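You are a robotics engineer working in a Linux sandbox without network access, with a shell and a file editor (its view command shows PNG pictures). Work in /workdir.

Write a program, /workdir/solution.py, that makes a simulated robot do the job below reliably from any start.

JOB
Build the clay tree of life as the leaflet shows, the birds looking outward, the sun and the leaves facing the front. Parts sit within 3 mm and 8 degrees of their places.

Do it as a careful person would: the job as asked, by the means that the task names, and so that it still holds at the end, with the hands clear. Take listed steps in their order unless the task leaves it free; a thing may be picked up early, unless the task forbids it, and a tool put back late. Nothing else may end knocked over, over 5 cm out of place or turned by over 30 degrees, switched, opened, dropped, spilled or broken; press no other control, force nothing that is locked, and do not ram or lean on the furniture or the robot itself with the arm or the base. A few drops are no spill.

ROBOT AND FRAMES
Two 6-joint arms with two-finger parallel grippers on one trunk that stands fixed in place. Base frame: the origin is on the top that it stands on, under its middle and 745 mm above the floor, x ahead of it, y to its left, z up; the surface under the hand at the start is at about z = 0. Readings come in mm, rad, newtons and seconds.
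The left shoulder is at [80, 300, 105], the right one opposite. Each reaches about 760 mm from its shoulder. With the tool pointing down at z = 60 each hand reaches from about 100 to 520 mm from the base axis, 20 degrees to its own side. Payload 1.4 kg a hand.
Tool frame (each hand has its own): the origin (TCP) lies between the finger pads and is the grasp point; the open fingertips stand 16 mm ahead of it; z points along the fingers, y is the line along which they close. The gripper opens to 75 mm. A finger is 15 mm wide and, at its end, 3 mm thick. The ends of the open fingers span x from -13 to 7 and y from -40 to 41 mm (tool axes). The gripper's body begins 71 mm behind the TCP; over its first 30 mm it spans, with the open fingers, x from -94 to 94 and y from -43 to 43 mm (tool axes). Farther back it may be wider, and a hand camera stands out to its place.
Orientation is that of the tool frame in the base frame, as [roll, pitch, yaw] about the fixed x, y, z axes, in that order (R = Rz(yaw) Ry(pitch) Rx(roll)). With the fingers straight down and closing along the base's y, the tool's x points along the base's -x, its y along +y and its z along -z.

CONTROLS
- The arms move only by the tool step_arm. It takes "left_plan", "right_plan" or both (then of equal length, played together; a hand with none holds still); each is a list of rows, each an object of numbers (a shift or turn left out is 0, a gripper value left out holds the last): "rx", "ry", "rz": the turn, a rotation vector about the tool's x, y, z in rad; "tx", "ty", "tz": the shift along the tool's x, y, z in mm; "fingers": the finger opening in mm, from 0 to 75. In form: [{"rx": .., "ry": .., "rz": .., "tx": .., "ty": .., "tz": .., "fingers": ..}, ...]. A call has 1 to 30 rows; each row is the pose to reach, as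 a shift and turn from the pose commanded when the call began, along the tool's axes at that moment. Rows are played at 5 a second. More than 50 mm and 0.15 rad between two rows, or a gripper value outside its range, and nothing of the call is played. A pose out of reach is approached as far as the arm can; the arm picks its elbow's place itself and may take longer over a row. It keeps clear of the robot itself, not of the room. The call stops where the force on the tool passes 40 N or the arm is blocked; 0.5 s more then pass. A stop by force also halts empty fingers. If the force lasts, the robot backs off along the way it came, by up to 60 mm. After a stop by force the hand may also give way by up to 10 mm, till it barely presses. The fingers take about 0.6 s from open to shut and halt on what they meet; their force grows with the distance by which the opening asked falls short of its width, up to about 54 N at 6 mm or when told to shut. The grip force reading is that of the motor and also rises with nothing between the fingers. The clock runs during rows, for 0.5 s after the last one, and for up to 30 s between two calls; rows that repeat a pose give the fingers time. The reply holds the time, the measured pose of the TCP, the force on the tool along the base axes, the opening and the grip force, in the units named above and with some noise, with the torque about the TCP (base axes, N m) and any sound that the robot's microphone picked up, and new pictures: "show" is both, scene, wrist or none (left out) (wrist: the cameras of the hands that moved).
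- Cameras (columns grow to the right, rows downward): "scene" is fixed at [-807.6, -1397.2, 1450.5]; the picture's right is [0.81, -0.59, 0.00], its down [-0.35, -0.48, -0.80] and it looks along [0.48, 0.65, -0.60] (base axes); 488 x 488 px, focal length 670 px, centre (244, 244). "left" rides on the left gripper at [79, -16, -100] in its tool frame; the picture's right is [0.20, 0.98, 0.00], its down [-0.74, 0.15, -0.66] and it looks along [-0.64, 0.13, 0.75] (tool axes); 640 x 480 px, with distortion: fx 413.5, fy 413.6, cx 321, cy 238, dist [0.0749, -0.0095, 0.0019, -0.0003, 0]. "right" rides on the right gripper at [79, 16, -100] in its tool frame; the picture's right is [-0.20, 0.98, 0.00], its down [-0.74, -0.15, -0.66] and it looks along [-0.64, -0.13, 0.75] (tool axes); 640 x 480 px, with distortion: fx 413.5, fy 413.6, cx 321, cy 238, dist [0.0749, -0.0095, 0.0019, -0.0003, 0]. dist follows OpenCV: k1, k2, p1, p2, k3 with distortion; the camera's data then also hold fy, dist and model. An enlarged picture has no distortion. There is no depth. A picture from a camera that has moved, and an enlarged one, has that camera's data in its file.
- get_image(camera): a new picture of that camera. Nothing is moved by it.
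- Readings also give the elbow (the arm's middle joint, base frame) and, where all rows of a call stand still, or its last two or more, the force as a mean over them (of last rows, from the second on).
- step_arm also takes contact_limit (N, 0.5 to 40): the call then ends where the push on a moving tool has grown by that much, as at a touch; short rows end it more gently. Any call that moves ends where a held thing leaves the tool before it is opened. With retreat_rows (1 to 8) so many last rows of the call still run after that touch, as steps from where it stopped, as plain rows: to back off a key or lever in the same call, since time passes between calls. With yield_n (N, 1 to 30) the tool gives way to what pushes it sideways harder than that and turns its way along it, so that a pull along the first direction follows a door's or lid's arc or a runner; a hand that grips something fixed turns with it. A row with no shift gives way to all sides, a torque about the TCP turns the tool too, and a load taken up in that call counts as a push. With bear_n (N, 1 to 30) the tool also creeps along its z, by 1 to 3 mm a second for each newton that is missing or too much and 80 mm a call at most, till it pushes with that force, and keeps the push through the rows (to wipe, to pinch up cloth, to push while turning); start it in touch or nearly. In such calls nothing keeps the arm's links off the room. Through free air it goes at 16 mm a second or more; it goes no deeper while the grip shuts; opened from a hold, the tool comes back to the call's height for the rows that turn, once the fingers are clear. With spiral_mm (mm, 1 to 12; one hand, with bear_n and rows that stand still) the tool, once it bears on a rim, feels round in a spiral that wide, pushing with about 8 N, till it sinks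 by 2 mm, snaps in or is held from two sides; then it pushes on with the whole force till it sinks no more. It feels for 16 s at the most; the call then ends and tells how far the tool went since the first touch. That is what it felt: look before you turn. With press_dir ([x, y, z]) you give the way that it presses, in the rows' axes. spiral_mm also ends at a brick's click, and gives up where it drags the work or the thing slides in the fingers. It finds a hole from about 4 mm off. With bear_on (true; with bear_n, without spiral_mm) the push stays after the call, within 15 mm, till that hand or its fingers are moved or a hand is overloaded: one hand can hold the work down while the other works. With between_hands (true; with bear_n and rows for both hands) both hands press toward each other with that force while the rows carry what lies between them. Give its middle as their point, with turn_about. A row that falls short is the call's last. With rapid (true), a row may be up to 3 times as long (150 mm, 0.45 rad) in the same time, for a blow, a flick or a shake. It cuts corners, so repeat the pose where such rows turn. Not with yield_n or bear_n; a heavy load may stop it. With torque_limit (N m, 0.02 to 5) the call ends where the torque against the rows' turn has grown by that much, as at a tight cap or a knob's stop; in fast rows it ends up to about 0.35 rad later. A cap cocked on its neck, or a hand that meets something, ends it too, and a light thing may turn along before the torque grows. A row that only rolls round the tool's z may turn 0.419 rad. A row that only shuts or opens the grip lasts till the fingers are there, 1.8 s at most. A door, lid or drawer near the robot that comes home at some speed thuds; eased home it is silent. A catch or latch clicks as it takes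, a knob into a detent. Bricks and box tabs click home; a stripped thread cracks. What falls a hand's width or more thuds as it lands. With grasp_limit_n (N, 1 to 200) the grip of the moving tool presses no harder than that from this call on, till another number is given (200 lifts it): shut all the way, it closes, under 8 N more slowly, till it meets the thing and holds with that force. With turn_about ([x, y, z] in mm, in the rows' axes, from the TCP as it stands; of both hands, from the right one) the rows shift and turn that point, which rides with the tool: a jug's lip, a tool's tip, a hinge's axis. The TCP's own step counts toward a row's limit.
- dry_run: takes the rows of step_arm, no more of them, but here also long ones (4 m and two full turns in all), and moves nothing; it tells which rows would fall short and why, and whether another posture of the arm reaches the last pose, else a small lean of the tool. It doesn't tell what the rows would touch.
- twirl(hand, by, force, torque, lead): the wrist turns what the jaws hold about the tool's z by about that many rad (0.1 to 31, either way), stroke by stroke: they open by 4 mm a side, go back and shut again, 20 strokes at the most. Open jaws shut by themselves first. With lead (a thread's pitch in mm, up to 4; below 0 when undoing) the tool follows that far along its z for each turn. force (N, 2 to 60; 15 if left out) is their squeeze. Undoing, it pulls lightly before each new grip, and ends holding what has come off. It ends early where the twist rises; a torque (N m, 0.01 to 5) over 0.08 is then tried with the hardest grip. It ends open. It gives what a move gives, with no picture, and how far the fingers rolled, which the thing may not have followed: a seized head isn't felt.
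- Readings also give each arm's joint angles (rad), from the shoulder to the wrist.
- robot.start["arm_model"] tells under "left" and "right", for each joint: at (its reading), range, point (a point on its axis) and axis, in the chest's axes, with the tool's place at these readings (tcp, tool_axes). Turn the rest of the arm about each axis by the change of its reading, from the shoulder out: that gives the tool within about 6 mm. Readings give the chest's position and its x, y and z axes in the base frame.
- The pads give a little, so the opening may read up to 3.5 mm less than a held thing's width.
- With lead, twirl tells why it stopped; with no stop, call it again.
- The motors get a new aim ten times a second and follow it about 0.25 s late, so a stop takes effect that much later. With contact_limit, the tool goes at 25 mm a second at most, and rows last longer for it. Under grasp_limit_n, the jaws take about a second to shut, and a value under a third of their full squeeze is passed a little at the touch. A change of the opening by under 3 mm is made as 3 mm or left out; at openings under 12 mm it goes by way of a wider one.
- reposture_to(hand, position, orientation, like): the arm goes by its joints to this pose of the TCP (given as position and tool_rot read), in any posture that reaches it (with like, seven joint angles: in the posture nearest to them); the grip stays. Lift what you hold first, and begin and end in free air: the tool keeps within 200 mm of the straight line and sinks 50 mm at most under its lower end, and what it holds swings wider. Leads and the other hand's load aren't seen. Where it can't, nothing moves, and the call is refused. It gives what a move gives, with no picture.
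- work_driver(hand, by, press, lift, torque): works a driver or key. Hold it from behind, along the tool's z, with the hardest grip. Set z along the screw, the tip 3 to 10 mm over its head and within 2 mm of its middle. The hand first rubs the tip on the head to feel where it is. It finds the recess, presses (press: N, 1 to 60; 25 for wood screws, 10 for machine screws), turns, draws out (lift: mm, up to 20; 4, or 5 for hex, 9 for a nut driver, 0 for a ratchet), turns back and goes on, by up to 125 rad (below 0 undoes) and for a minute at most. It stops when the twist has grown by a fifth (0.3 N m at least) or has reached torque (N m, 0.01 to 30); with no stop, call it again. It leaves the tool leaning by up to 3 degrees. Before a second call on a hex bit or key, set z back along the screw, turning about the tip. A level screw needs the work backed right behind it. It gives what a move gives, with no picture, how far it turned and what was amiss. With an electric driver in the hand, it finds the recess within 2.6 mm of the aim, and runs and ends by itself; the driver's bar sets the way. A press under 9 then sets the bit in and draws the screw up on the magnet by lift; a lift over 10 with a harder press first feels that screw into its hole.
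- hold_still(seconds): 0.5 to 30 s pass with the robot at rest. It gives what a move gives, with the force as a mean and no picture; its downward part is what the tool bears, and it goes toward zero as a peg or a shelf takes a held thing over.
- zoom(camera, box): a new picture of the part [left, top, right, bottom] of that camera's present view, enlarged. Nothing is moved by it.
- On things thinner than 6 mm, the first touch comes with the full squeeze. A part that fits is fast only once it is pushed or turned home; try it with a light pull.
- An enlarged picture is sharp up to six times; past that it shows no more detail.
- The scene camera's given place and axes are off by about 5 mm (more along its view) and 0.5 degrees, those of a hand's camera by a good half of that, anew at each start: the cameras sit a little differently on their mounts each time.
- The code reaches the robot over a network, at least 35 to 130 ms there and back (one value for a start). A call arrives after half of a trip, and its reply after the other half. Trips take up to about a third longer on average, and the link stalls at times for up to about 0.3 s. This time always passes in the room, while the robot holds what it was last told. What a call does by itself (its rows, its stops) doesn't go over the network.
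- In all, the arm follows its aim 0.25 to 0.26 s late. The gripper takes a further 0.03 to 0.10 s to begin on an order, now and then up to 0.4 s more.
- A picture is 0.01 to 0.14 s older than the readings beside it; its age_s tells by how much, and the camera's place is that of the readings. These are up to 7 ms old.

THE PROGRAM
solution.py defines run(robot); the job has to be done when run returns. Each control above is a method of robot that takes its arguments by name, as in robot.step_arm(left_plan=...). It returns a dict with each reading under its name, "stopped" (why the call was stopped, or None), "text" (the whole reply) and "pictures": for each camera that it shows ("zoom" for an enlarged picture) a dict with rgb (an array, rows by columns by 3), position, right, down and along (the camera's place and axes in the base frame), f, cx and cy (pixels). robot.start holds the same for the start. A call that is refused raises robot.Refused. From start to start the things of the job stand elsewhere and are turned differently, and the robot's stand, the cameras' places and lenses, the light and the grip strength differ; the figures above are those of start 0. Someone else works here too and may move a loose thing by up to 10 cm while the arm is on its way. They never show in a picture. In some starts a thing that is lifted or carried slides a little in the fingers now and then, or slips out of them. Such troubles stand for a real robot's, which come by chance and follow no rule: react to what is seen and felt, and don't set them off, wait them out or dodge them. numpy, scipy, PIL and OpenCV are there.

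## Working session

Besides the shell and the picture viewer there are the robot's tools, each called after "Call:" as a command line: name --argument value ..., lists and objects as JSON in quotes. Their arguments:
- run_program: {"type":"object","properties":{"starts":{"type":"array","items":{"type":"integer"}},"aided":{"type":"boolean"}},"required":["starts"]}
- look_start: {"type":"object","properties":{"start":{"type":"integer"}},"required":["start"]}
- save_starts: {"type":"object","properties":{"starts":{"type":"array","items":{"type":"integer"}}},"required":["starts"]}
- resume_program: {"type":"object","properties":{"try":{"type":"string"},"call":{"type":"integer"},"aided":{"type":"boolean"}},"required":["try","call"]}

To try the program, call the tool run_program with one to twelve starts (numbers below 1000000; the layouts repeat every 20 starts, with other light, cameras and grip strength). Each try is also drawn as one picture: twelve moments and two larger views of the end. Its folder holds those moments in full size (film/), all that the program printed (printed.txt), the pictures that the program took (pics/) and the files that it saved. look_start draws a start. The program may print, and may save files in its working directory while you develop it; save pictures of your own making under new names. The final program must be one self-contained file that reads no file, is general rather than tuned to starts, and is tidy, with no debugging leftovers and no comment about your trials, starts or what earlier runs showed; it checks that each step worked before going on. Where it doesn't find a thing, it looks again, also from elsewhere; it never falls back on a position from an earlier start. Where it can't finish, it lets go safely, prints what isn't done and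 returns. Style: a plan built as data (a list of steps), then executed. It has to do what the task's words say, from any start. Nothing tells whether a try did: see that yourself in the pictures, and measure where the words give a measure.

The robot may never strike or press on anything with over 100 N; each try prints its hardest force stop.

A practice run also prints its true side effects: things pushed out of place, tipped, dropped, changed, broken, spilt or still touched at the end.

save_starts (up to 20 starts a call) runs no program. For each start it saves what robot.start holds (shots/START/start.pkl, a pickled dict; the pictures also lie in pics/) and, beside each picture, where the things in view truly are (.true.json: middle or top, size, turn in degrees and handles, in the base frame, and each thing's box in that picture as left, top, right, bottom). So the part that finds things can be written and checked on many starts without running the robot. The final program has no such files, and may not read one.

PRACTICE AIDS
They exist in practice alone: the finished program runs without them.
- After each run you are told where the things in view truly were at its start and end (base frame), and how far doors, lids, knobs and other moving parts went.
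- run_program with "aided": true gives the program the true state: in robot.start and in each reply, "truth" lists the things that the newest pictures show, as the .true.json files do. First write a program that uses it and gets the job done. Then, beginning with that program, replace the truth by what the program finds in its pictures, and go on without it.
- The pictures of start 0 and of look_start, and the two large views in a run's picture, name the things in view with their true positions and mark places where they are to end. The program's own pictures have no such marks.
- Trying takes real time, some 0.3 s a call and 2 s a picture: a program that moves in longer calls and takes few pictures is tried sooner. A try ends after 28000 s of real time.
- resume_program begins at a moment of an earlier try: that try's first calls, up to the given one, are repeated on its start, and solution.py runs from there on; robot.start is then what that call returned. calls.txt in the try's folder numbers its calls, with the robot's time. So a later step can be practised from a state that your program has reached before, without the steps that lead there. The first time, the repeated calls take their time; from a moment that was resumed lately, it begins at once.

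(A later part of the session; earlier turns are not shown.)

```bash
cd /workdir; cat src/f_room.py src/i_sight.py
```

```text
# --------------------------------------------------------------------------- what is where, and ways round it

CLUTTER = 115.0     # mm to which things beside the work may reach
UPWARD = np.array([0, -2.4, -.6, 0, 0, 0]) * 1e-3     # rad for each joint that raise a hand by about 1 mm
MAST = 65.0         # mm round the robot's middle, and behind it, that its mast takes up


def arm_spheres(arm, postures, gap):
    """Centres (postures x spheres x 3) and radii of spheres that fill an arm; its base and upper arm come first."""
    tool, pivots, _ = arm.chain.forward(postures)
    weights = np.vstack([np.linspace(np.eye(6)[a], np.eye(6)[a + 1], n, endpoint=False)
                         for a, n in ((0, 2), (1, 6), (2, 6), (3, 2), (4, 1))])
    hand = hand_spheres(round(gap), arm.sign)
    if arm.held:
        hand = np.r_[hand, np.insert(arm.held.place(thinned(arm.held.shape.cloud, 9)), 3, 1, axis=1)]
    centres = np.concatenate([weights @ pivots, tool(hand[:, :3])], 1)
    return arm.calibration.base(centres), np.r_[[55] * 2, [42] * 6, [38] * 6, [42] * 3, hand[:, 3]]


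class Thing:
    """A part, a rack or the trunk. Its place counts from its carrier: another thing, a hand, or else the mat."""

    def __init__(self, kind, place):
        self.kind, self.place, self.carrier, self.seat = kind, place, None, None

    @property
    def shape(self):
        return SHAPES[self.kind]

    @property
    def pose(self):
        return self.carrier.pose * self.place if self.carrier else self.place

    def put(self, pose, carrier=None):
        self.carrier, self.place = carrier, carrier.pose.inverse() * pose if carrier else pose

    def nudge(self, step):
        self.put(self.pose.nudged(step, self.pose.p), self.carrier)

    @property
    def cloud(self):
        return self.pose(self.shape.cloud)

    def box(self, margin):
        """The corners of a box round it."""
        return self.pose(list(product(*zip(self.shape.points.min(0) - margin, self.shape.points.max(0) + margin))))


def with_carriers(body):
    return [body] + with_carriers(body.carrier) if body else []


class Room:
    """The things on the mat and round it, and the arms among them."""

    def __init__(self, arms):
        self.arms, self.things, self.racks, self.mat = arms, [], [], Thing('mat', Pose())
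        self.floor = 175.0                            # the hands stay this high while the things' places are unknown
        self.area = np.array([[0, -500], [420, 500]])  # round it the leaflet leans and other things may stand
        self.spots = []                               # points all over the mat
        self.chance = np.random.default_rng(0)

    def other(self, arm):
        return self.arms[arm is self.arms[0]]

    def obstacles(self, *without):
        standing = [t.cloud for t in self.things + self.racks if {*without, *self.arms}.isdisjoint(with_carriers(t))]
        return cKDTree(np.vstack(standing + [-1e3 * Z]), balanced_tree=False)

    def screens(self, *without):
        """Everything that may hide something from a camera, as (shape, pose)."""
        hands = [(hand_shape(round(arm.gap), arm.sign), arm.pose) for arm in self.arms if arm not in without]
        return hands + [(t.shape, t.pose) for t in self.things + self.racks if t not in without]

    def clearance(self, arm, postures, obstacles, gap, company=True, sink=0):
        """How near an arm and what it holds come to anything at each posture.

        Without company the other arm doesn't count, and the mat counts as lower by sink.
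        """
        postures = np.atleast_2d(postures)
        if len(postures) > 60:
            return np.concatenate([self.clearance(arm, some, obstacles, gap, company, sink)
                                   for some in np.array_split(postures, 2)])
        centres, radii = arm_spheres(arm, postures, gap)
        own = length(centres[:, 17:, None] - centres[:, None, :6]) - radii[17:, None] - radii[:6]
        free = own.min((1, 2)) - 15
        if company:
            other = self.other(arm)
            theirs, their_radii = arm_spheres(other, other.posture[None], other.gap)
            apart = (cdist(centres.reshape(-1, 3), theirs[0]) - their_radii).min(1).reshape(len(postures), -1)
            free = np.minimum(free, (apart - radii).min(1) - 25)
        centres, radii = centres[:, 5:], radii[5:]
        near = obstacles.query(centres, distance_upper_bound=110)[0]
        x, y, z = np.moveaxis(centres, -1, 0)
        behind = .4 * z - .92 * (x - self.area[1, 0])
        beside = np.maximum(np.minimum(y - self.area[0, 1], self.area[1, 1] - y), z - CLUTTER)
        near[:, 3:] = np.min([near, z - self.floor + sink, behind, beside, np.hypot(x.clip(0), y) - MAST], 0)[:, 3:]
        return np.minimum(free, (near - radii).min(1))

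    def way(self, arm, goal, gap, company=True):
        """Postures that lead to a goal well clear of everything, or None."""
        ends, obstacles = np.array([arm.posture, goal]), self.obstacles()
        tightest, places = self.clearance(arm, ends, obstacles, gap, company) - 2, arm.tool_at(ends).p

        def free(a, b):
            """Near an end there may be as little room as there, and from there on it must grow."""
            postures = arm.between(a, b, 12)
            need = (tightest + np.where(tightest < 0, max(growth, .6), growth) * cdist(arm.tool_at(postures).p, places)).min(1)
            return all((self.clearance(arm, postures[k::2], obstacles, gap, company) > np.minimum(need[k::2], wide)).all()
                       for k in range(min(len(postures), 2)))

        if tightest[1] < -2:
            return None
        for wide, growth, tries in ((25, .4, 60), (22, .15, 120), (15, .05, 200)):
            route = self.connect(arm, ends, free, tries)
            if route:
                return np.vstack([arm.between(a, b) for a, b in zip(route, route[1:])])

    def connect(self, arm, ends, free, tries):
        """Grow routes from both ends, mostly upward, till two of them can be joined: the corners of that route."""
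        routes = [[ends[0]]], [[ends[1]]]
        if free(*ends):
            return list(ends)
        for k in range(tries):
            own, others = routes[k % 2], routes[1 - k % 2]
            route = own[self.chance.integers(len(own)) if k % 6 > 3 else 0]
            lift, stray = ((30, 70, 130, 200)[k // 2], 0) if k < 8 else self.chance.uniform(0, [120, .3])
            corner = route[-1] + lift * UPWARD + stray * self.chance.normal(0, 1, 6)
            corner += stray * self.chance.uniform(0, 2, 6) * (others[0][0] - corner)
            corner = np.clip(corner, arm.chain.low + JOINT_MARGIN, arm.chain.high - JOINT_MARGIN)
            if free(route[-1], corner):
                own.append(route + [corner])
                for other in sorted(others, key=lambda other: np.abs(other[-1] - corner).max())[:4]:
                    if free(corner, other[-1]):
                        return (own[-1] + other[::-1])[::1 - 2 * (k % 2)]

    def try_travel(self, arm, goal, fingers=OPEN, check=None):
        """Take an arm to a posture, if need be after getting the other one out of its way. False if no way is free.

        check is called before the last stretch.
        """
        if fingers and fingers < arm.gap - 3:
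            arm.set_fingers(fingers)
        gap = max(arm.gap, fingers or 0)
        way = self.way(arm, goal, gap)
        if way is None and self.way(arm, goal, gap, company=False) is not None:
            self.park(self.other(arm))
            way = self.way(arm, goal, gap)
        if way is None:
            return False
        last = np.argmax(length(arm.tool_at(way).p - arm.tool_at(goal).p) < 140)
        if check and last > 2:
            arm.sweep(way[:last], fingers)
            way = way[last:]
            check()
        arm.sweep(way, fingers)
        return True

    def travel(self, arm, goal, fingers=None, check=None):
        if not self.try_travel(arm, goal, fingers, check):
            raise Setback(f'the {arm.side} arm finds no free way')

    def park(self, arm):
        """Fold an arm up high on its own side."""
        obstacles = self.obstacles()
        for swing, lean in product((.25, .6, 0, -.3), (-.35, -.6)):
            goal = np.array([swing * arm.sign * arm.chain.axes[0, 2], lean, 1.55, 1.25, np.pi / 2, 0])
            way = self.way(arm, goal, arm.gap) if self.clearance(arm, goal, obstacles, OPEN)[0] > 25 else None
            if way is not None:
                return arm.sweep(way)
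        raise Setback(f'the {arm.side} arm cannot be put out of the way')

    def tour(self, arm, spots, need, count):
        """Take a camera to high places, each chosen to show the spots that most need it; need is used up."""
        postures = self.chance.uniform([-.6, -.7, .8, 1.0, 1.0, -1.9], [1.2, .7, 2.0, 1.46, 2.14, 1.9], (2500, 6))
        postures[:, 0] *= -arm.sign * arm.chain.axes[0, 2]
        postures = postures[arm.tool_at(postures).p[:, 2] > 190]
        postures = postures[self.clearance(arm, postures, self.obstacles(), OPEN) > 22]
        cameras = arm.tool_at(postures) * arm.calibration.mount
        local = cameras.inverse()(spots)
        column, row = (local[..., k] / np.maximum(local[..., 2], 1) for k in (0, 1))
        free = (row > -.52) & (np.abs(column) < np.interp(row, (-.24, -.05, .3, .31), (.7, .2, .2, -1)))
        worth = free * np.minimum((330 / length(local)) ** 2 * cameras.p[:, 2:] / length(local), .7)
        for _ in range(count):
            k = np.argmax(worth @ need * (1 - .06 * np.abs(postures - arm.posture).max(1)))
            if self.try_travel(arm, postures[k]):
                need *= 1 - worth[k]
                yield arm.look()
            worth[k] = 0

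    def view(self, arm, target, distances, cost, avoid):
        """Take a hand's camera to where it sees a point best; cost rates the lines of sight. False if none will do.

        avoid lists postures of the other arm that must stay free; the first must not block the view.
        """
        yaw, pitch, roll, row, distance = combinations(range(-180, 180, 15), range(-10, 60, 10), (-25, 0, 25),
                                                       (-.45, -.2, .05), distances)
        turns, mount = hand_turn(yaw, pitch, roll), arm.calibration.mount
        sight = rotated(turns @ mount.R, unit(np.outer(row, Y) + Z)) * distance[:, None]
        postures, miss = arm.solve(Pose(target - sight - turns @ mount.p, turns))
        rating = cost(sight) + np.abs(roll) / 100 + .3 * np.abs(postures - arm.posture).max(1)
        obstacles, other = self.obstacles(), self.other(arm)
        theirs, their_radii = arm_spheres(other.emptied(), np.array(avoid), other.gap)

        def fits(k):
            line = target - np.outer(np.arange(35, distance[k] - 40, 5), unit(sight[k]))
            centres, radii = arm_spheres(arm, postures[k][None], OPEN)
            return (obstacles.query(line)[0].min() > 7 and (cdist(line, theirs[0]) - their_radii).min() > 7
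                    and self.clearance(arm, postures[k], obstacles, OPEN, company=False)[0] > 20
                    and all((cdist(centres[0], some) - their_radii - radii[:, None]).min() > 55 for some in theirs))

        places = filter(fits, [k for k in np.argsort(rating) if miss[k] < 1][:800])
        return any(self.try_travel(arm, postures[k]) for k in islice(places, 6))


# --------------------------------------------------------------------------- measuring at close range

FAR, NEAR = 2.5, .6      # mm by which a hand may be off after a long move, and after a short one


class Lost(Setback):
    """A thing is not where it was thought to be."""


def is_loose(thing):
    """Whether a thing is a part that no hole or post is known to hold."""
    return thing.kind in KINDS and thing.kind != 'trunk' and not (thing.seat and thing.seat.rise)


def freedom_of(thing):
    """How far a thing may be from its known place on its carrier: mm along, then degrees about, the world's axes."""
    if isinstance(thing.carrier, Arm):
        return 1, 1, 1, 1.5, 1.5, 1.5
    if is_loose(thing):
        return (3, 3, 1.5, 4, 4, 8) if lies(thing.pose) else (2, 2, .8, 1.5, 1.5, 4)
    if not thing.seat:
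        return .7, .7, .05, .05, .05, .3
    return (.15, .15, .15, .6, .3, 1.2) if thing.kind in BOUGHS else (.5, .5, .7, 1.5, 1.5, 3)


def lever(reach):
    """What a nudge about one point amounts to at another, so far from it."""
    return np.block([[np.eye(3), -np.cross(np.eye(3), reach)], [np.zeros((3, 3)), np.eye(3)]])


class Sightings:
    """Finds things in pictures from hands that stand still, and corrects the poses of both things and hands by them."""

    def __init__(self, room, pictures, doubt):
        self.room, self.pictures, self.found = room, pictures, []
        self.doubts = {arm: in_radians(doubt * np.array([1, 1, .8, .12, .12, .12])) for arm in room.arms}
        self.moved = {arm: np.zeros(6) for arm in room.arms}

    def find(self, arm, thing, searches, focus=WHOLE, other_guesses=()):
        """Look for a thing in one hand's picture, ever farther (mm) from where it should be.

        False if it isn't there, None if its place is out of sight.
        """
        picture, screens = self.pictures[arm].taken_from(arm.camera), self.room.screens(thing, arm)
        tries = [(thing.pose, search) for search in searches] + [(guess, searches[-1]) for guess in other_guesses]
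        fit = best_fit([picture], thing.shape, tries, (3, 3, 2, *np.maximum(freedom_of(thing)[3:], .4) * 1.5),
                       screens, focus)
        if fit.score < .45 and fit.count >= GLIMPSE and is_loose(thing):
            turned = hunt([picture], thing.shape, thing.pose, screens)
            fit = turned if turned.score > max(fit.score + .1, FOUND) and turned.count >= GLIMPSE else fit
        if fit.score < SEEN:
            return None if fit.count < GLIMPSE else False
        ray = fit.middle - picture.camera.p
        firm = fit.sharpness * .1 / (.25 + (.2 * picture.focal[0] / length(ray)) ** 2)
        # No shape is known to a hair, and that blurs the distance to it most.
        blur = np.diag(in_radians([.1] * 3 + [.1] * 3) ** 2) + np.outer(*[np.r_[.015 * ray, 0, 0, 0]] * 2)
        self.found.append((arm, thing, arm.pose.inverse() * fit.pose, fit.pivot,
                           np.linalg.solve(np.eye(6) + firm @ blur, firm)))
        for body in with_carriers(thing):
            if body not in self.moved and body is not self.room.mat:
                self.doubts[body], self.moved[body] = in_radians(freedom_of(body)), np.zeros(6)
        for _ in range(4):
            self.reconcile()
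        return True

    def reconcile(self):
        """One round of least squares, in which a thing that has clearly moved is let move farther."""
        bodies = list(self.moved)
        stiffness = 1 / np.concatenate([self.doubts[body] ** 2 + .5 * isinstance(body, Thing) * self.moved[body] ** 2
                                        for body in bodies])
        normal, pull = np.diag(stiffness), -stiffness * np.concatenate(list(self.moved.values()))
        for arm, thing, seen, pivot, weight in self.found:
            slopes = np.hstack([((body in with_carriers(thing)) - (body is arm)) * lever(thing.pose(pivot) - body.pose.p)
                                for body in bodies])
            normal += slopes.T @ weight @ slopes
            pull += slopes.T @ weight @ (arm.pose * seen).step_from(thing.pose, pivot)
        for body, step in zip(bodies, np.linalg.solve(normal, pull).reshape(-1, 6)):
            body.nudge(step)
            self.moved[body] += step


def slips_of(arm):
    """Poses into which the part in a hand may have swung between the fingers."""
    return [arm.pose * Pose(R=about(Y, angle)) * arm.held.place for angle in (10, -10, 22, -22, 36, -36)]
```

```bash
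cd /workdir; cat src/j_work.py; cat src/c_models.py
```

```text
# --------------------------------------------------------------------------- taking and seating a part

GRIP_FORCE = 20.0     # N
CUBE = combinations(*[(-1, 1)] * 3).T


def close_look(room, arm, thing, doubt, searches, other_guesses=()):
    """Correct a thing's pose by an enlarged picture from one hand. False if it isn't there."""
    picture = arm.look_at(thing.box(searches[-1] + 3))
    return Sightings(room, {arm: picture}, doubt).find(arm, thing, searches, WHOLE, other_guesses)


def measure_hold(room, arm):
    """Measure how a part lies in the hand. False if that can't be made out."""
    return close_look(room, arm, arm.held, NEAR, (3, 9), slips_of(arm))


def held_as_planned(carry):
    slip, middle = carry.grasp * carry.thing.place, carry.grasp.p[2] * Z
    spin = 0 if KINDS[carry.thing.kind].spins == ROUND else slip.yaw
    return max(slip.tilt, abs(spin)) < 5 and length(slip(middle) - middle) < 4


def grip(room, carry):
    """Find a part from close by, and close the fingers on it."""
    arm, thing = carry.arm, carry.thing
    opening, middle, before = min(carry.width + SLACK, OPEN), carry.grasp.p[2] * Z, thing.pose
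    room.travel(arm, carry.start, opening)
    if not close_look(room, arm, thing, FAR, (5, 10), petal_turns(thing.kind, thing.pose)[1:]):
        if is_loose(thing):
            room.things.remove(thing)
        raise Lost(f'the {thing.kind} is not where it was')
    tool = thing.pose * carry.grasp
    if KINDS[thing.kind].spins == ROUND:
        swing = turn_onto(before.up, thing.pose.up if lies(before) else before.up)
        tool = (before * carry.grasp).turned(swing, before(middle)).shifted(thing.pose(middle) - before(middle))
    arm.settle(along_fingers(tool, -22), 3)
    arm.settle(tool, 1.7, tries=6)
    with suppress(Setback):     # a part that shifts as the fingers meet it ends the call
        arm.set_fingers(0, grasp_limit_n=GRIP_FORCE)
    arm.set_fingers(None)
    if not -6 < arm.gap - carry.width < 4:
        raise Setback(f'the fingers did not close on the {thing.kind}')
    thing.put(thing.pose, arm)
    arm.held = thing


def take(room, carry):
    """Grip a part and lift it clear. False if it then doesn't lie in the hand as it should."""
    arm, thing = carry.arm, carry.thing
    grip(room, carry)
    rise, thing.seat = lift_for(thing) * (Z if lies(thing.pose) else thing.pose.up), None
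    arm.inch(arm.pose.shifted(rise), 2, learn=False)
    seen = measure_hold(room, arm)
    arm.forget_nudges()
    return seen and held_as_planned(carry)


def shift_trunk(room, trunk, by):
    """Carry the trunk a little way by its post, only just clear of the mat."""
    carry = Planner(room, trunk).carry(trunk.pose, Seat(room.mat, trunk.pose.shifted(by), 0, 0))
    if not carry.arm:
        raise Setback('no hand reaches the trunk')
    grip(room, carry)
    arm, start, bias = carry.arm, carry.arm.pose, carry.arm.bias
    try:
        for way in (8 * Z, by + 8 * Z, by):
            arm.settle(start.shifted(way), 3)
    finally:
        trunk.put(on_mat(trunk.pose))
        arm.bias = bias
        arm.release(carry.width + 2 * SLACK)
    draw_back(arm)
    arm.forget_nudges()


class Placing:
    """Brings the part in a hand onto a seat, while the other hand's camera watches from the side."""

    def __init__(self, room, carry, seat):
        self.room, self.carry, self.seat = room, carry, seat
        self.arm, self.watcher, self.thing = carry.arm, room.other(carry.arm), carry.thing
        self.tree = [thing for thing in with_carriers(seat.support)[::-1] if thing.kind in ('trunk', *BOUGHS)]
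        self.bough = self.tree[1] if len(self.tree) > 1 else None

    @property
    def mouth(self):
        return self.seat.support.pose(self.seat.mouth)

    @property
    def error(self):
        return self.seat.error_of(self.thing)

    def aim(self, height):
        """The tool's pose that has the part at a height over the seat."""
        return self.seat.pose(height) * self.seat.spin_for(self.thing) * self.thing.place.inverse()

    def arrive(self):
        """Post the watcher across the line of sight of the carrying hand's camera, then bring the part."""
        room, arm, arrival = self.room, self.arm, self.carry.arrival
        own = unit((self.mouth - arm.tool_at(arrival)(arm.calibration.mount.p)) * [1, 1, 0])

        def cost(sight):
            slope = np.degrees(np.arcsin(-unit(sight)[:, 2]))
            return 4 * np.abs(unit(sight * [1, 1, 0]) @ own) ** 2 + np.abs(slope - 25) / 15 + length(sight) / 200

        seated = arm.tool_at(arrival).shifted(-(self.seat.rise + HOVER) * Z)
        stations = [arrival] + [arm.solve(tool, arrival)[0] for tool in (seated, along_fingers(seated, -BACK_OFF))]
        for _ in range(3):
            if not room.view(self.watcher, self.mouth, (220, 280, 350, 430), cost, stations):
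                room.park(self.watcher)
                continue
            post = self.watcher.posture
            if np.abs(arm.posture - arrival).max() > .1:
                self.view_tree([self.watcher], FAR, (5, 11))
                room.travel(arm, arrival, check=lambda: self.view_tree([self.watcher, arm], FAR, (5, 11)))
            if np.abs(self.watcher.posture - post).max() < .1:
                return
        raise Setback('the other hand finds no place to watch from')

    def view_tree(self, eyes, doubt, searches):
        """Measure the trunk, and the bough under the seat, in whole pictures from some hands."""
        if self.tree:
            seen = Sightings(self.room, {eye: eye.look() for eye in eyes}, doubt)
            found = [seen.find(eye, thing, searches) for thing in self.tree for eye in eyes]
            if False in found and True not in found:
                raise Lost('the trunk is not where it was')

    def sight(self, doubt, searches):
        """Measure the part against its seat, in an enlarged picture from each hand."""
        arm, thing, support = self.arm, self.thing, self.seat.support
        focus = self.seat.mouth, 6 if support in self.room.racks else 45
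        framed = np.r_[self.mouth + 24 * CUBE, thing.pose(15 * Z) + 24 * CUBE]
        seen = Sightings(self.room, {eye: eye.look_at(framed) for eye in (arm, self.watcher)}, doubt)
        part = seen.find(arm, thing, (0, *searches), WHOLE, slips_of(arm) if arm.held else ())
        if not any([seen.find(eye, support, searches, focus) for eye in seen.pictures]) and arm.held:
            raise Lost(f'the {support.kind} is not where it was')
        if not (seen.find(self.watcher, thing, searches) or part):
            raise Lost(f'the {thing.kind} is not to be seen at its seat')

    def line_up(self):
        """Hold the part just over the mouth."""
        for within in (.9, 1.0, 1.2, 1.4):
            self.arm.settle(self.aim(self.seat.rise + 3), (.9, .9, 2))
            self.sight(NEAR, (0, 4))
            if length(self.error.p[:2]) < within and self.error.tilt < 1.5:
                return

    def enter(self):
        self.view_tree([self.watcher, self.arm], FAR, (5, 11))
        for _ in range(4):
            self.sight(FAR, (5, 11))
            self.line_up()
            self.arm.inch(self.aim(self.seat.rise - 7), .9, learn=False)
            self.sight(NEAR, (0, 4))
            if self.error.p[2] < self.seat.rise - 4 and length(self.error.p[:2]) < 2:
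                return
            self.arm.inch(self.aim(self.seat.rise + HOVER), learn=False)
        raise Setback(f'the {self.thing.kind} does not go onto its seat')

    def square_bough(self):
        """A bough has play on the post: draw it square to the trunk by the part that is now in its hole."""
        lead = np.zeros(3)
        for _ in range(8):
            self.view_tree([self.watcher, self.arm], NEAR, (0, 4))
            tool, aim, back = self.arm.pose, self.aim(2 * DROP), about(Z, -self.bough.place.yaw)
            swing = tool.turned(back, self.bough.pose.p).p - tool.p
            if length(swing) < .9:
                return
            self.arm.inch(Pose([*(tool.p + swing + lead)[:2], aim.p[2]], back @ aim.R), 1.2, learn=False)
            lead = lead * (lead @ swing > 0) + .5 * unit(swing)

    def let_go(self):
        arm, thing, seat = self.arm, self.thing, self.seat
        arm.release(min(self.carry.width + SLACK, OPEN))
        thing.seat = seat
        thing.put(seat.pose() * seat.spin_for(thing), seat.support)
        draw_back(arm)

    def run(self):
        arm, thing, seat = self.arm, self.thing, self.seat
        if seat.rise:
            self.arrive()
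            self.enter()
        else:
            self.room.travel(arm, self.carry.arrival)
            measure_hold(self.room, arm)
            arm.settle(self.aim(6), 2)
        arm.inch(self.aim(DROP), 2, learn=False)
        if self.bough and length((self.mouth - self.bough.pose.p)[:2]) > 75:
            self.square_bough()
        self.let_go()
        if seat.rise:
            self.sight(NEAR, (0, 4))
        for hand in self.room.arms:
            hand.forget_nudges()
        if not seat.holds(thing):
            raise Setback(f'the {thing.kind} does not sit right')


RACK_TOP = 16
MAT_THICKNESS = 9


def hole(radius, at):
    return lathe('dark', 16, [(0, 0), (radius, 0), (radius, .05), (0, .05)], at)


def rack(radius):
    """The piece of a rack that belongs to one of its holes."""
    return Shape(block('wood', [(0, 0, 0, 0), (15, 30, 0, 0), (15, 30, 0, RACK_TOP), (0, 0, 0, RACK_TOP)]),
                 hole(radius, RACK_TOP * Z))


def peg():
    return lathe('wood', 12, [(0, -14), (2.0, -14), (3.0, -12.5), (3.0, 0), (0, 0)])


def flower(petals, heart):
    return Shape(
        peg(), lathe('green', 16, [(0, 0), (6.5, 0), (6.5, 8.2), (8.7, 12), (0, 12)]),
        lathe(petals, 48, [(0, 12), (9.4, 12, .7), (15.1, 17, 1.3), (16.2, 25, 1.5), (12.2, 27, 1.1), (5, 24.5, .4),
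                           (0, 24.5)], petals=8),
        lathe(heart, 8, [(0, 24), (5.1, 24), (5.1, 26.6), (2, 29.6), (0, 29.6)]))


def socket(y, z):
    body = lathe(['white'] * 6 + ['dark'] * 2, 20, [(0, -20.8), (8.2, -20.8), (12.5, -15.8), (12.5, -2), (11, 0),
                                                    (4.3, 0), (3.3, -1), (3.3, -15), (0, -15)], (0, y, z))
    return merge([body, knob('pink', (11.8, y, z - 10), 2.8), knob('pink', (-11.8, y, z - 10), 2.8)])


def bough(sockets, limbs, dots):
    half = [socket(y, z) for y, z in sockets] + [branch('teal', 7.3, path) for path in limbs]
    half += [knob('yellow', (x, y, z), 2.3) for y, z in dots for x in (-6.8, 6.8)]
    return Shape(hub('teal', 24, [(16, 0), (19, 4), (19, 18), (16, 22)], 7.45), around(2, merge(half)))


def make_shapes():
    return {
        'peg rack': rack(3.5),
        'candle rack': rack(8),
        'stub': Shape(block('wood', [(6, 6, 0, 0), (6, 6, 0, 14), (0, 0, 0, 14)])),
        'trunk': Shape(
            block('clay', [(0, 0, 0, 0), (52.4, 65, 0, 0), (52.4, 65, 0, 22), (0, 0, 0, 22)], (-2.5, 0, 0)),
            hole(3.4, (-34, 40, 22)), hole(3.4, (-34, -40, 22)),
            *[slab(colour, [(6.3, 4.3), (0, 17.2), (-6.3, 4.3)], .1, .01, (-54.9, 13.85 * (4 - k), 0))
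              for k, colour in enumerate(['white', 'teal', 'yellow'] * 3)],
            lathe('teal', 24, [(0, 22), (28, 22), (18, 37), (16, 46), (21, 60), (0, 60)]),
            around(10, knob('white', (0, 18.2, 43.2), 2.85)),
            block('wood', [(7, 7, 1.2, 60), (7, 7, 1.2, 161), (5.8, 5.8, 1.2, 162), (0, 0, 0, 162)])),
        'long bough': bough([(55, 22), (100, 32), (148, 52)],
                            [[(17, 11), (45, 10)], [(65, 10), (77.7, 10), (88.5, 20.2)],
                             [(110, 20), (123.8, 20.4), (136, 40)]], [(30, 12), (77.7, 11), (124, 21)]),
        'short bough': bough([(50, 28), (94, 46)],
                             [[(17, 11), (27.6, 10.5), (38.5, 16)], [(60, 16), (72, 16.3), (82.3, 34)]],
                             [(27.7, 12), (72, 17)]),
        'bead': Shape(lathe(['purple'] * 3 + ['gold'] + ['purple'] * 5, 24, [
            (10.5, 0), (16, 0), (14.7, 5.5), (21, 18), (21, 22), (14.7, 34.5), (16, 40), (10.5, 40), (10.5, 20),
            (10.5, 0)])),
        'sun': Shape(
            lathe('gold', 20, [(0, 0), (15.5, 0), (19, 4), (19, 17.3), (15.5, 21.7), (7.3, 28.3), (0, 28.3)]),
            lathe('gold', 24, [(0, -7.5), (10, -6.6), (20.1, -4), (20.1, 4), (10, 6.6), (0, 7.5)], (0, 0, 47.2), X),
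            around(12, block('orange', [(2.9, 4.7, 0, 66), (2.9, .1, 0, 76), (0, 0, 0, 76)]), X, (0, 0, 47.2)),
            *[lathe('dark', 12, [(0, -7.3), (2, -7.3), (2, 7.3), (0, 7.3)], (0, y, 51.1), X) for y in (5.4, -5.4)]),
        'holder': Shape(peg(), lathe('orange', 24, [
            (0, 0), (6.5, 0), (9.1, 3.0), (17, 8), (17, 10), (12, 10), (12.5, 22), (9, 22), (7.4, 19.2), (7.4, 9),
            (0, 9)])),
        'candle': Shape(lathe('white', 16, [(0, 0), (6.0, 0), (7, 1.0), (7, 70.5), (3, 76.5), (0, 76.5)]),
                        lathe('white', 6, [(0, 76.5), (.7, 76.5), (.7, 83.5), (0, 83.5)])),
        'pink flower': flower('pink', 'yellow'),
        'yellow flower': flower('yellow', 'pink'),
        'pear': Shape(peg(), lathe('lime', 16, [(0, 0), (6.0, 0), (12.1, 7.0), (12.1, 15.7), (7.1, 23.6), (5.2, 29),
                                                (2.5, 30), (0, 30)]),
                      lathe('dark', 6, [(0, 30), (1, 30), (1, 34), (0, 34)])),
        'apple': Shape(peg(), lathe('red', 16, [(0, 0), (6.1, 0), (13, 7.0), (13.1, 18.3), (8.1, 24.4), (0, 24.4)]),
                       lathe('dark', 6, [(0, 24.4), (1, 24.4), (1, 27.8), (0, 27.8)])),
        'leaf': Shape(
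            peg(), lathe('green', 16, [(0, 0), (7, 0), (6, 6), (0, 6)]),
            slab('green', [(4.3, 5), (11.2, 15.9), (11.8, 18.3), (10.6, 20.5), (.7, 34.8), (-.8, 34.8), (-8.8, 23),
                           (-10.5, 18.2), (-9.8, 13.1), (-4.4, 5)], 3.7, .8),
            slab('white', [(.75, 6.1), (.75, 29.3), (-.75, 29.3), (-.75, 6.1)], 4.2, .01)),
        'bird': Shape(
            peg(), lathe('yellow', 16, [(0, 0), (7, 0), (5.4, 8), (0, 8)]),
            lathe('blue', 16, [(0, -15), (4.6, -15), (8.3, -11), (10, -5), (10, 0), (9.2, 5), (6.5, 11), (3.4, 17),
                               (0, 17)], (0, 0, 16.2), unit([0, 10, -2])),
            lathe('blue', 12, [(0, -6.6), (2.9, -6.6), (7.1, -1.9), (7.1, 1.9), (2.9, 6.6), (0, 6.6)], (0, -12.1, 29.1)),
            lathe('yellow', 8, [(0, 0), (2.6, 0), (.4, 7.3), (0, 7.3)], (0, -19, 29.1), -Y),
            slab('pink', [(16, 14.6), (27.9, 24.2), (22, 32.9), (11.7, 20.2)], 2.8, .2),
            *[slab('white', [(11.8, 17.2), (-4.3, 18.7), (-5.8, 16.5), (-3.7, 13.1), (-.6, 11.7)], .9, .2, (x, 0, 0))
              for x in (9.9, -9.9)],
            *[knob('dark', (x, -14.2, 31.2), 1.15) for x in (6.5, -6.5)]),
    }


SHAPES = make_shapes()
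```

```bash
cd /workdir; cat src/i_find.py; grep -n "found" runs/021_start0/log.txt | head -40
```

```text
# --------------------------------------------------------------------------- finding the things

CELL = np.array([4.0, 4.0, 6.0])
CORNER, CELLS = np.array([100.0, -540.0, -4.0]), (120, 282, 14)
BARE = len(COLOURS)
MAT_SPOTS = combinations(range(205, 500, 30), range(-500, 520, 40), (0, 60)).T
WIDE_SPOTS = combinations(range(115, 600, 35), range(-520, 580, 40), (0, 30)).T
TREE_SPOTS = combinations((-50, 0, 40), range(-160, 161, 40), (0, 70, 140, 200)).T


def paint_maps(picture):
    """For every second pixel: its likeness to each paint, and last to the bare mat or table."""
    rgb = cv2.resize(picture.rgb, None, fx=.5, fy=.5, interpolation=cv2.INTER_AREA)
    maps = likeness(rgb[:, :, None], np.arange(len(COLOURS)))
    bare = np.maximum(maps[..., WHITE], maps[..., WOOD] * (np.ptp(rgb, axis=2) < .62 * rgb.max(2)))
    narrow = cv2.morphologyEx(rgb[..., 2], cv2.MORPH_TOPHAT, cv2.getStructuringElement(cv2.MORPH_ELLIPSE, (17, 17)))
    maps[..., WHITE] *= np.clip(narrow / (rgb[..., 2] + 1) * 8 - .4, 0, 1)     # the mat is white too, but wide
    return np.dstack([maps, bare]).astype(np.float32)


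class Volume:
    """For each cell of the space over the mat: how well all pictures agree that it has each paint."""

    def __init__(self, pictures):
        cells = (CORNER + np.moveaxis(np.indices(CELLS), 0, -1) * CELL).reshape(-1, 3)
        total, weight = np.zeros((len(cells), BARE + 1), np.float32), np.zeros(len(cells), np.float32)
        for picture in pictures:
            k = np.flatnonzero(picture.shows(cells))
            u, v = (picture.project(cells[k]) / 2).astype(int).T
            near = np.minimum((350 / length(cells[k] - picture.camera.p)) ** 2, 1).astype(np.float32)
            total[k] += paint_maps(picture)[v, u] * near[:, None]
            weight[k] += near
        self.paints = (total / (weight[:, None] + .6)).reshape(*CELLS, -1).transpose(3, 2, 0, 1).copy()

    def places(self, shape, attitudes, count):
        """The places where a shape best has its paints inside and not round it: for each, the attitudes by merit."""
        points, faces = shape.scatter(150)
        paints, normals = shape.paint[faces], shape.normals[faces]
        probes = np.stack([points - 2 * normals, points + 9 * normals])
        useful = (cKDTree(shape.cloud).query(probes[1])[0] > 6) & ~np.isin(paints, (WOOD, DARK))
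        padded = {paint: np.pad(self.paints[paint], ((0, 0), (50, 50), (50, 50))) for paint in set(paints)}
        scores = np.zeros((len(attitudes), *CELLS[:2]), np.float16)
        for score, attitude in zip(scores, attitudes):
            cells = np.round((attitude(probes[:, useful]) - CORNER * Z) / CELL).astype(int) + [50, 50, 0]
            held = ((cells[..., 2] >= 0) & (cells[..., 2] < CELLS[2])).all(0)
            inside, outside = (np.mean([padded[paint][z, x:x + CELLS[0], y:y + CELLS[1]] for paint, (x, y, z)
                                        in zip(paints[useful][held], side[held])], 0) for side in cells)
            score[:] = inside - outside
        best = scores.max(0)
        for _ in range(count):
            x, y = np.unravel_index(best.argmax(), best.shape)
            yield [attitudes[k].shifted((CORNER + CELL * [x, y, 0]) * [1, 1, 0]) for k in np.argsort(-scores[:, x, y])]
            best[max(x - 5, 0):x + 6, max(y - 5, 0):y + 6] = -1

    def bare_until(self, area, side):
        """How far the table beside an area is bare, to the right (0) or to the left (1)."""
        (near, right), (far, left) = np.clip((area - CORNER[:2]) // CELL[:2], 0, CELLS[:2]).astype(int)
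        strips = (self.paints[BARE, 1, near:far] > .3).mean(0) > .6
        outward = strips[left:] if side else strips[:right][::-1]
        return area[side, 1] + (2 * side - 1) * CELL[1] * np.argmin(np.r_[outward, False])


def yaws_of(kind):
    return np.arange(-90, 270, np.clip(200 / length(SHAPES[kind].points[:, :2]).max(), 2, 15))


def standing(kind):
    """The ways that a kind of thing is set out at the origin."""
    yaws = [0] if KINDS[kind].spins == ROUND else [yaw for yaw in yaws_of(kind) if yaw < 90 or kind not in TWO_FACED]
    return [Pose((RACK_TOP if KINDS[kind].peg else 0) * Z, about(Z, yaw)) for yaw in yaws]


def fallen(kind):
    """The ways that a part may lie at the origin: on the mat, on the table beside it, or on a rack or the trunk."""
    rests = [rest for rest in rests_of(kind) if kind not in TWO_FACED or rest.R[2, 0] < .1]
    return [Pose(level * Z, about(Z, yaw)) * rest for rest in rests for level in (0, -MAT_THICKNESS, 19)
            for yaw in (yaws_of(kind) if KINDS[kind].spins != ROUND or 0 < rest.tilt < 179 else [0])]


def best_views(pictures, shape, pose, count=5):
    """The pictures that show a thing whole and from nearest."""
    points = pose(shape.cloud[::40])
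    worth = [picture.shows(points).mean() ** 2 / length(points.mean(0) - picture.camera.p) for picture in pictures]
    return [pictures[k] for k in np.argsort(worth)[::-1][:count] if worth[k] > .3 * max(worth)]


def petal_turns(kind, pose):
    """Poses to begin fitting from: a flower is round enough to build with, but its petals show."""
    return [pose * Pose(R=about(Z, spin)) for spin in ((0, 15, -15) if 'flower' in kind else (0,))]


def fit_in(pictures, kind, pose, doubt=5.0, others=()):
    """The fit of a thing in the pictures that show it best."""
    shape, lean = SHAPES[kind], 1 if pose.tilt < 5 else 10
    return best_fit(best_views(pictures, shape, pose), shape, [(guess, 1.6 * doubt) for guess in petal_turns(kind, pose)],
                    (doubt, doubt, lean, lean, lean, 10), others)


def overlaps(thing, others):
    return any(cKDTree(other.cloud).query(thing.cloud[::10])[0].mean() < 7 for other in others
               if length(other.pose.p - thing.pose.p) < 200)


def find_trunk(pictures, volume, known=None, others=()):
    """The trunk's pose, turned so that its two holes are in front; None if it doesn't show."""
    shape = SHAPES['trunk']
    if known:
        best = fit_in(pictures, 'trunk', known.pose, others=others)
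        if best.score > FOUND:
            return best.pose
    best = max((fit_in(pictures, 'trunk', poses[0]) for poses in volume.places(shape, standing('trunk'), 3)),
               key=SCORE)
    if best.score < FOUND:
        return None

    def holes(pose):
        if known:
            return -pose.angle_to(known.pose)
        views = best_views(pictures, shape, pose, 6)
        return sum(Fit(views, shape, pose, (1, 1, .3, .1, .1, .1), search=0, focus=(np.array(step.at), 7)).score
                   for step in PLAN[:2])

    return max((best.pose * Pose(R=about(Z, yaw)) for yaw in (0, 180)), key=holes)


def fit_fallen(pictures, kind, poses, others):
    """The fit of a part that lies in one of some poses, or leans a little from it."""
    shape = SHAPES[kind]
    views = best_views(pictures, shape, poses[0], 4)
    fits = [hunt(views, shape, pose, others, 1) for pose in poses[:16]]
    if max(map(SCORE, fits)) > .12:
        fits += [hunt(views, shape, pose, others, 1) for pose in poses[16:30 if kind in BOUGHS else 100]]
        fits = [hunt(views, shape, fit.pose, others, 8) for fit in sorted(fits, key=SCORE)[-4:]]
    best = max(fits, key=SCORE)
    if kind == 'candle':      # a strip of the white mat looks like one, but has no ends
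        best.score = min(Fit(views, shape, best.pose, [.5] * 6, others, 0, (height * Z, 7.2)).score for height in (0, 76))
    return best


def candidates(pictures, volume, kind, former, known):
    """Things that a kind of part may be, with their fits: those seen before, then standing ones, then fallen ones."""
    shape, count = SHAPES[kind], 30 if kind == 'candle' else 7
    standing_ones = (Thing(kind, poses[0]) for poses in volume.places(shape, standing(kind), count))
    for thing in chain((thing for thing in former if thing.kind == kind), standing_ones):
        if not overlaps(thing, [t for t in known if t is not thing.carrier]):
            yield thing, fit_in(pictures, kind, thing.pose)
    for poses in volume.places(shape, fallen(kind), count) if former else ():
        if not overlaps(Thing(kind, poses[0]), known):
            yield Thing(kind, poses[0]), fit_fallen(pictures, kind, poses, [(t.shape, t.pose) for t in known])


def find_parts(pictures, volume, wanted, known, former):
    """Things of the wanted kinds (kind: how many) that are none of the known ones."""
    things = list(known)
    for kind, count in wanted.items():
        scores, enough = {}, len(things) + count
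        for thing, fit in candidates(pictures, volume, kind, former, things):
            thing.put(fit.pose, thing.carrier)
            scores[thing] = fit.score
            if fit.score > (FOUND if thing in former else CERTAIN):
                things.append(thing)
            if len(things) == enough:
                break
        for thing in sorted(scores, key=scores.get, reverse=True):
            if scores[thing] > FOUND and len(things) < enough and not overlaps(thing, things):
                things.append(thing)
    return things[len(known):]


def racks_under(things):
    """The stubs and the racks' pieces under the parts that stand on them, each piece in line with the next."""
    racked = [t for t in things if t.pose.tilt < 20 and (KINDS[t.kind].peg or t.kind == 'candle')]
    racks = [Thing('stub', t.pose) for t in things if t.pose.tilt < 20 and t not in racked]
    for thing in racked:
        line = min((t.pose.p - thing.pose.p for t in racked if t is not thing), key=length, default=Y)
        racks.append(Thing('peg rack' if KINDS[thing.kind].peg else 'candle rack',
                           Pose(thing.pose.p * [1, 1, 0], about(Z, np.degrees(np.arctan2(-line[0], line[1]))))))
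    return racks


class Survey:
    """Pictures of some spots from both hands, which also serve to calibrate the arms."""

    def __init__(self, room, spots):
        self.room, self.spots, self.shots = room, spots, {arm: [] for arm in room.arms}
        self.need = {arm: np.where(spots[:, 1] * arm.sign > -110, 1, .2) for arm in room.arms}

    def take(self, count):
        room, low = self.room, self.room.floor
        for arm in room.arms:
            room.park(arm)
        room.floor = max([175] + [t.cloud[:, 2].max() for t in room.things if t.carrier not in room.arms])
        try:
            for arm in [arm for arm in room.arms if not arm.held]:
                self.tour(arm, count)
                room.park(arm)
        finally:
            room.floor = low

    def tour(self, arm, count):
        calibration, new = arm.calibration, not arm.calibration.samples
        for picture in self.room.tour(arm, self.spots, self.need[arm], count):
            shot = arm.motors, arm.play, camera_over_grid(picture, .1 if new else .03)
            self.shots[arm].append((picture, shot))
            if shot[2]:
                calibration.samples.append(shot)
        if new and len(calibration.samples) >= 5:
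            calibration.find_mount([picture for picture, _ in self.shots[arm][:5]], arm.sign)
            calibration.first_fit()
        if new and (len(calibration.samples) < 5 or np.quantile(length(calibration.errors()[1]), .8) > 3):
            calibration.samples.clear()
            calibration.use(0 * calibration.values)
            raise Setback(f"the {arm.side} camera did not make out the mat's grid")
        calibration.fit()

    def pictures(self, *arms):
        """The pictures, each at its camera's true place."""
        placed = []
        for arm in arms or self.room.arms:
            for picture, shot in self.shots[arm]:
                picture.camera = arm.calibration.camera_by_grid(*shot)
                picture.hands = [(hand_shape(OPEN, arm.sign), arm.calibration.mount.inverse())]
                placed.append(picture)
        return placed

    def covers(self, thing):
        """Whether some pictures show a thing's place from near enough."""
        points = thing.cloud[::40]
        return sum(picture.shows(points).mean() > .8 and length(points.mean(0) - picture.camera.p) < 480
                   for arm in self.room.arms for picture, _ in self.shots[arm]) >= 2

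    def match_frames(self):
        """Each arm knows the grid only to within whole squares: make both see the trunk in one place."""
        left, right = (find_trunk(views, Volume(views)) for views in map(self.pictures, self.room.arms))
        if not (left and right):
            return False
        spots = left(TREE_SPOTS[np.abs(TREE_SPOTS).max(1) < 75])
        again = list(self.room.tour(self.room.arms[0], spots, np.ones(len(spots)), 2))
        seen = again and fit_in(again, 'trunk', left)
        if not seen or seen.score < FOUND or length(seen.pose.p - left.p) > 5:
            raise Lost('the trunk has been moved')
        self.room.arms[1].calibration.slide(np.round((left.p - right.p)[:2] / GRID) * GRID)
        return True


32:[59]   found trunk [333.2 95.6 -0. ] yaw -0.02 tilt 0.00
33:[59]   found pear [331. 405.4 15.2] yaw 3.13 tilt 0.37
34:[59]   found apple [330.8 -283.7  16.3] yaw -3.33 tilt 1.33
35:[59]   found long bough [460.3 315.5  0.1] yaw -0.07 tilt 0.17
36:[59]   found leaf [331.2 289.  16.8] yaw 0.37 tilt 0.80
37:[59]   found leaf [246.4 -283.5  17.1] yaw 3.36 tilt 0.61
38:[59]   found pink flower [330.6 -167.4  17.7] yaw -0.25 tilt 0.27
39:[59]   found pink flower [245.6 347.2 17. ] yaw -0.11 tilt 0.26
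40:[59]   found holder [330.5 -225.3  15.9] yaw -0.63 tilt 0.09
41:[59]   found holder [245.5 288.6 15.9] yaw -0.14 tilt 0.22
42:[59]   found bead [330.9 463.2 -0.8] yaw 0.03 tilt 0.12
43:[59]   found short bough [461. -259.7  -0.6] yaw -0.10 tilt 0.15
44:[59]   found sun [331.4 -342.5  0.3] yaw -0.06 tilt 0.36
45:[59]   found yellow flower [245.5 -167.5  18. ] yaw -0.15 tilt 0.57
46:[59]   found yellow flower [245.5 405.6 16.7] yaw 0.01 tilt 0.26
47:[59]   found bird [330.9 346.9 17.1] yaw -0.25 tilt 0.65
48:[59]   found bird [245.8 -225.  18.3] yaw 0.09 tilt 0.40
49:[59]   found candle [573.3 185.1  0.6] yaw -0.72 tilt 0.45
50:[59]   found candle [246.4 -342.8  -0.4] yaw -2.36 tilt 0.42
83:[96]   found trunk [332.1 -23.5  0. ] yaw -0.05 tilt 0.00
84:[96]   found pear [331. 405.4 15.2] yaw 3.13 tilt 0.37
85:[96]   found apple [330.8 -283.7  16.3] yaw -3.33 tilt 1.33
86:[96]   found long bough [460.3 315.5  0.1] yaw -0.07 tilt 0.17
87:[96]   found leaf [331.2 289.  16.8] yaw 0.37 tilt 0.80
88:[96]   found leaf [246.4 -283.5  17.1] yaw 3.36 tilt 0.61
89:[96]   found pink flower [245.6 347.2 17. ] yaw -0.11 tilt 0.26
90:[96]   found holder [330.5 -225.3  15.9] yaw -0.63 tilt 0.09
91:[96]   found holder [245.5 288.6 15.9] yaw -0.14 tilt 0.22
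92:[96]   found bead [330.9 463.2 -0.8] yaw 0.03 tilt 0.12
93:[96]   found short bough [461. -259.7  -0.6] yaw -0.10 tilt 0.15
94:[96]   found sun [331.4 -342.5  0.3] yaw -0.06 tilt 0.36
95:[96]   found yellow flower [245.5 405.6 16.7] yaw 0.01 tilt 0.26
96:[96]   found bird [330.9 346.9 17.1] yaw -0.25 tilt 0.65
97:[96]   found bird [245.8 -225.  18.3] yaw 0.09 tilt 0.40
98:[96]   found candle [573.3 185.1  0.6] yaw -0.72 tilt 0.45
99:[96]   found candle [246.4 -342.8  -0.4] yaw -2.36 tilt 0.42
100:[96]   found pink flower [330.5 -167.7  18. ] yaw -0.25 tilt 0.55
101:[96]   found yellow flower [245.3 -167.7  18. ] yaw 0.21 tilt 0.83
133:[130]   found trunk [331.8 -23.1  0. ] yaw 0.06 tilt 0.00
134:[130]   found pear [331. 405.4 15.2] yaw 3.13 tilt 0.37
```

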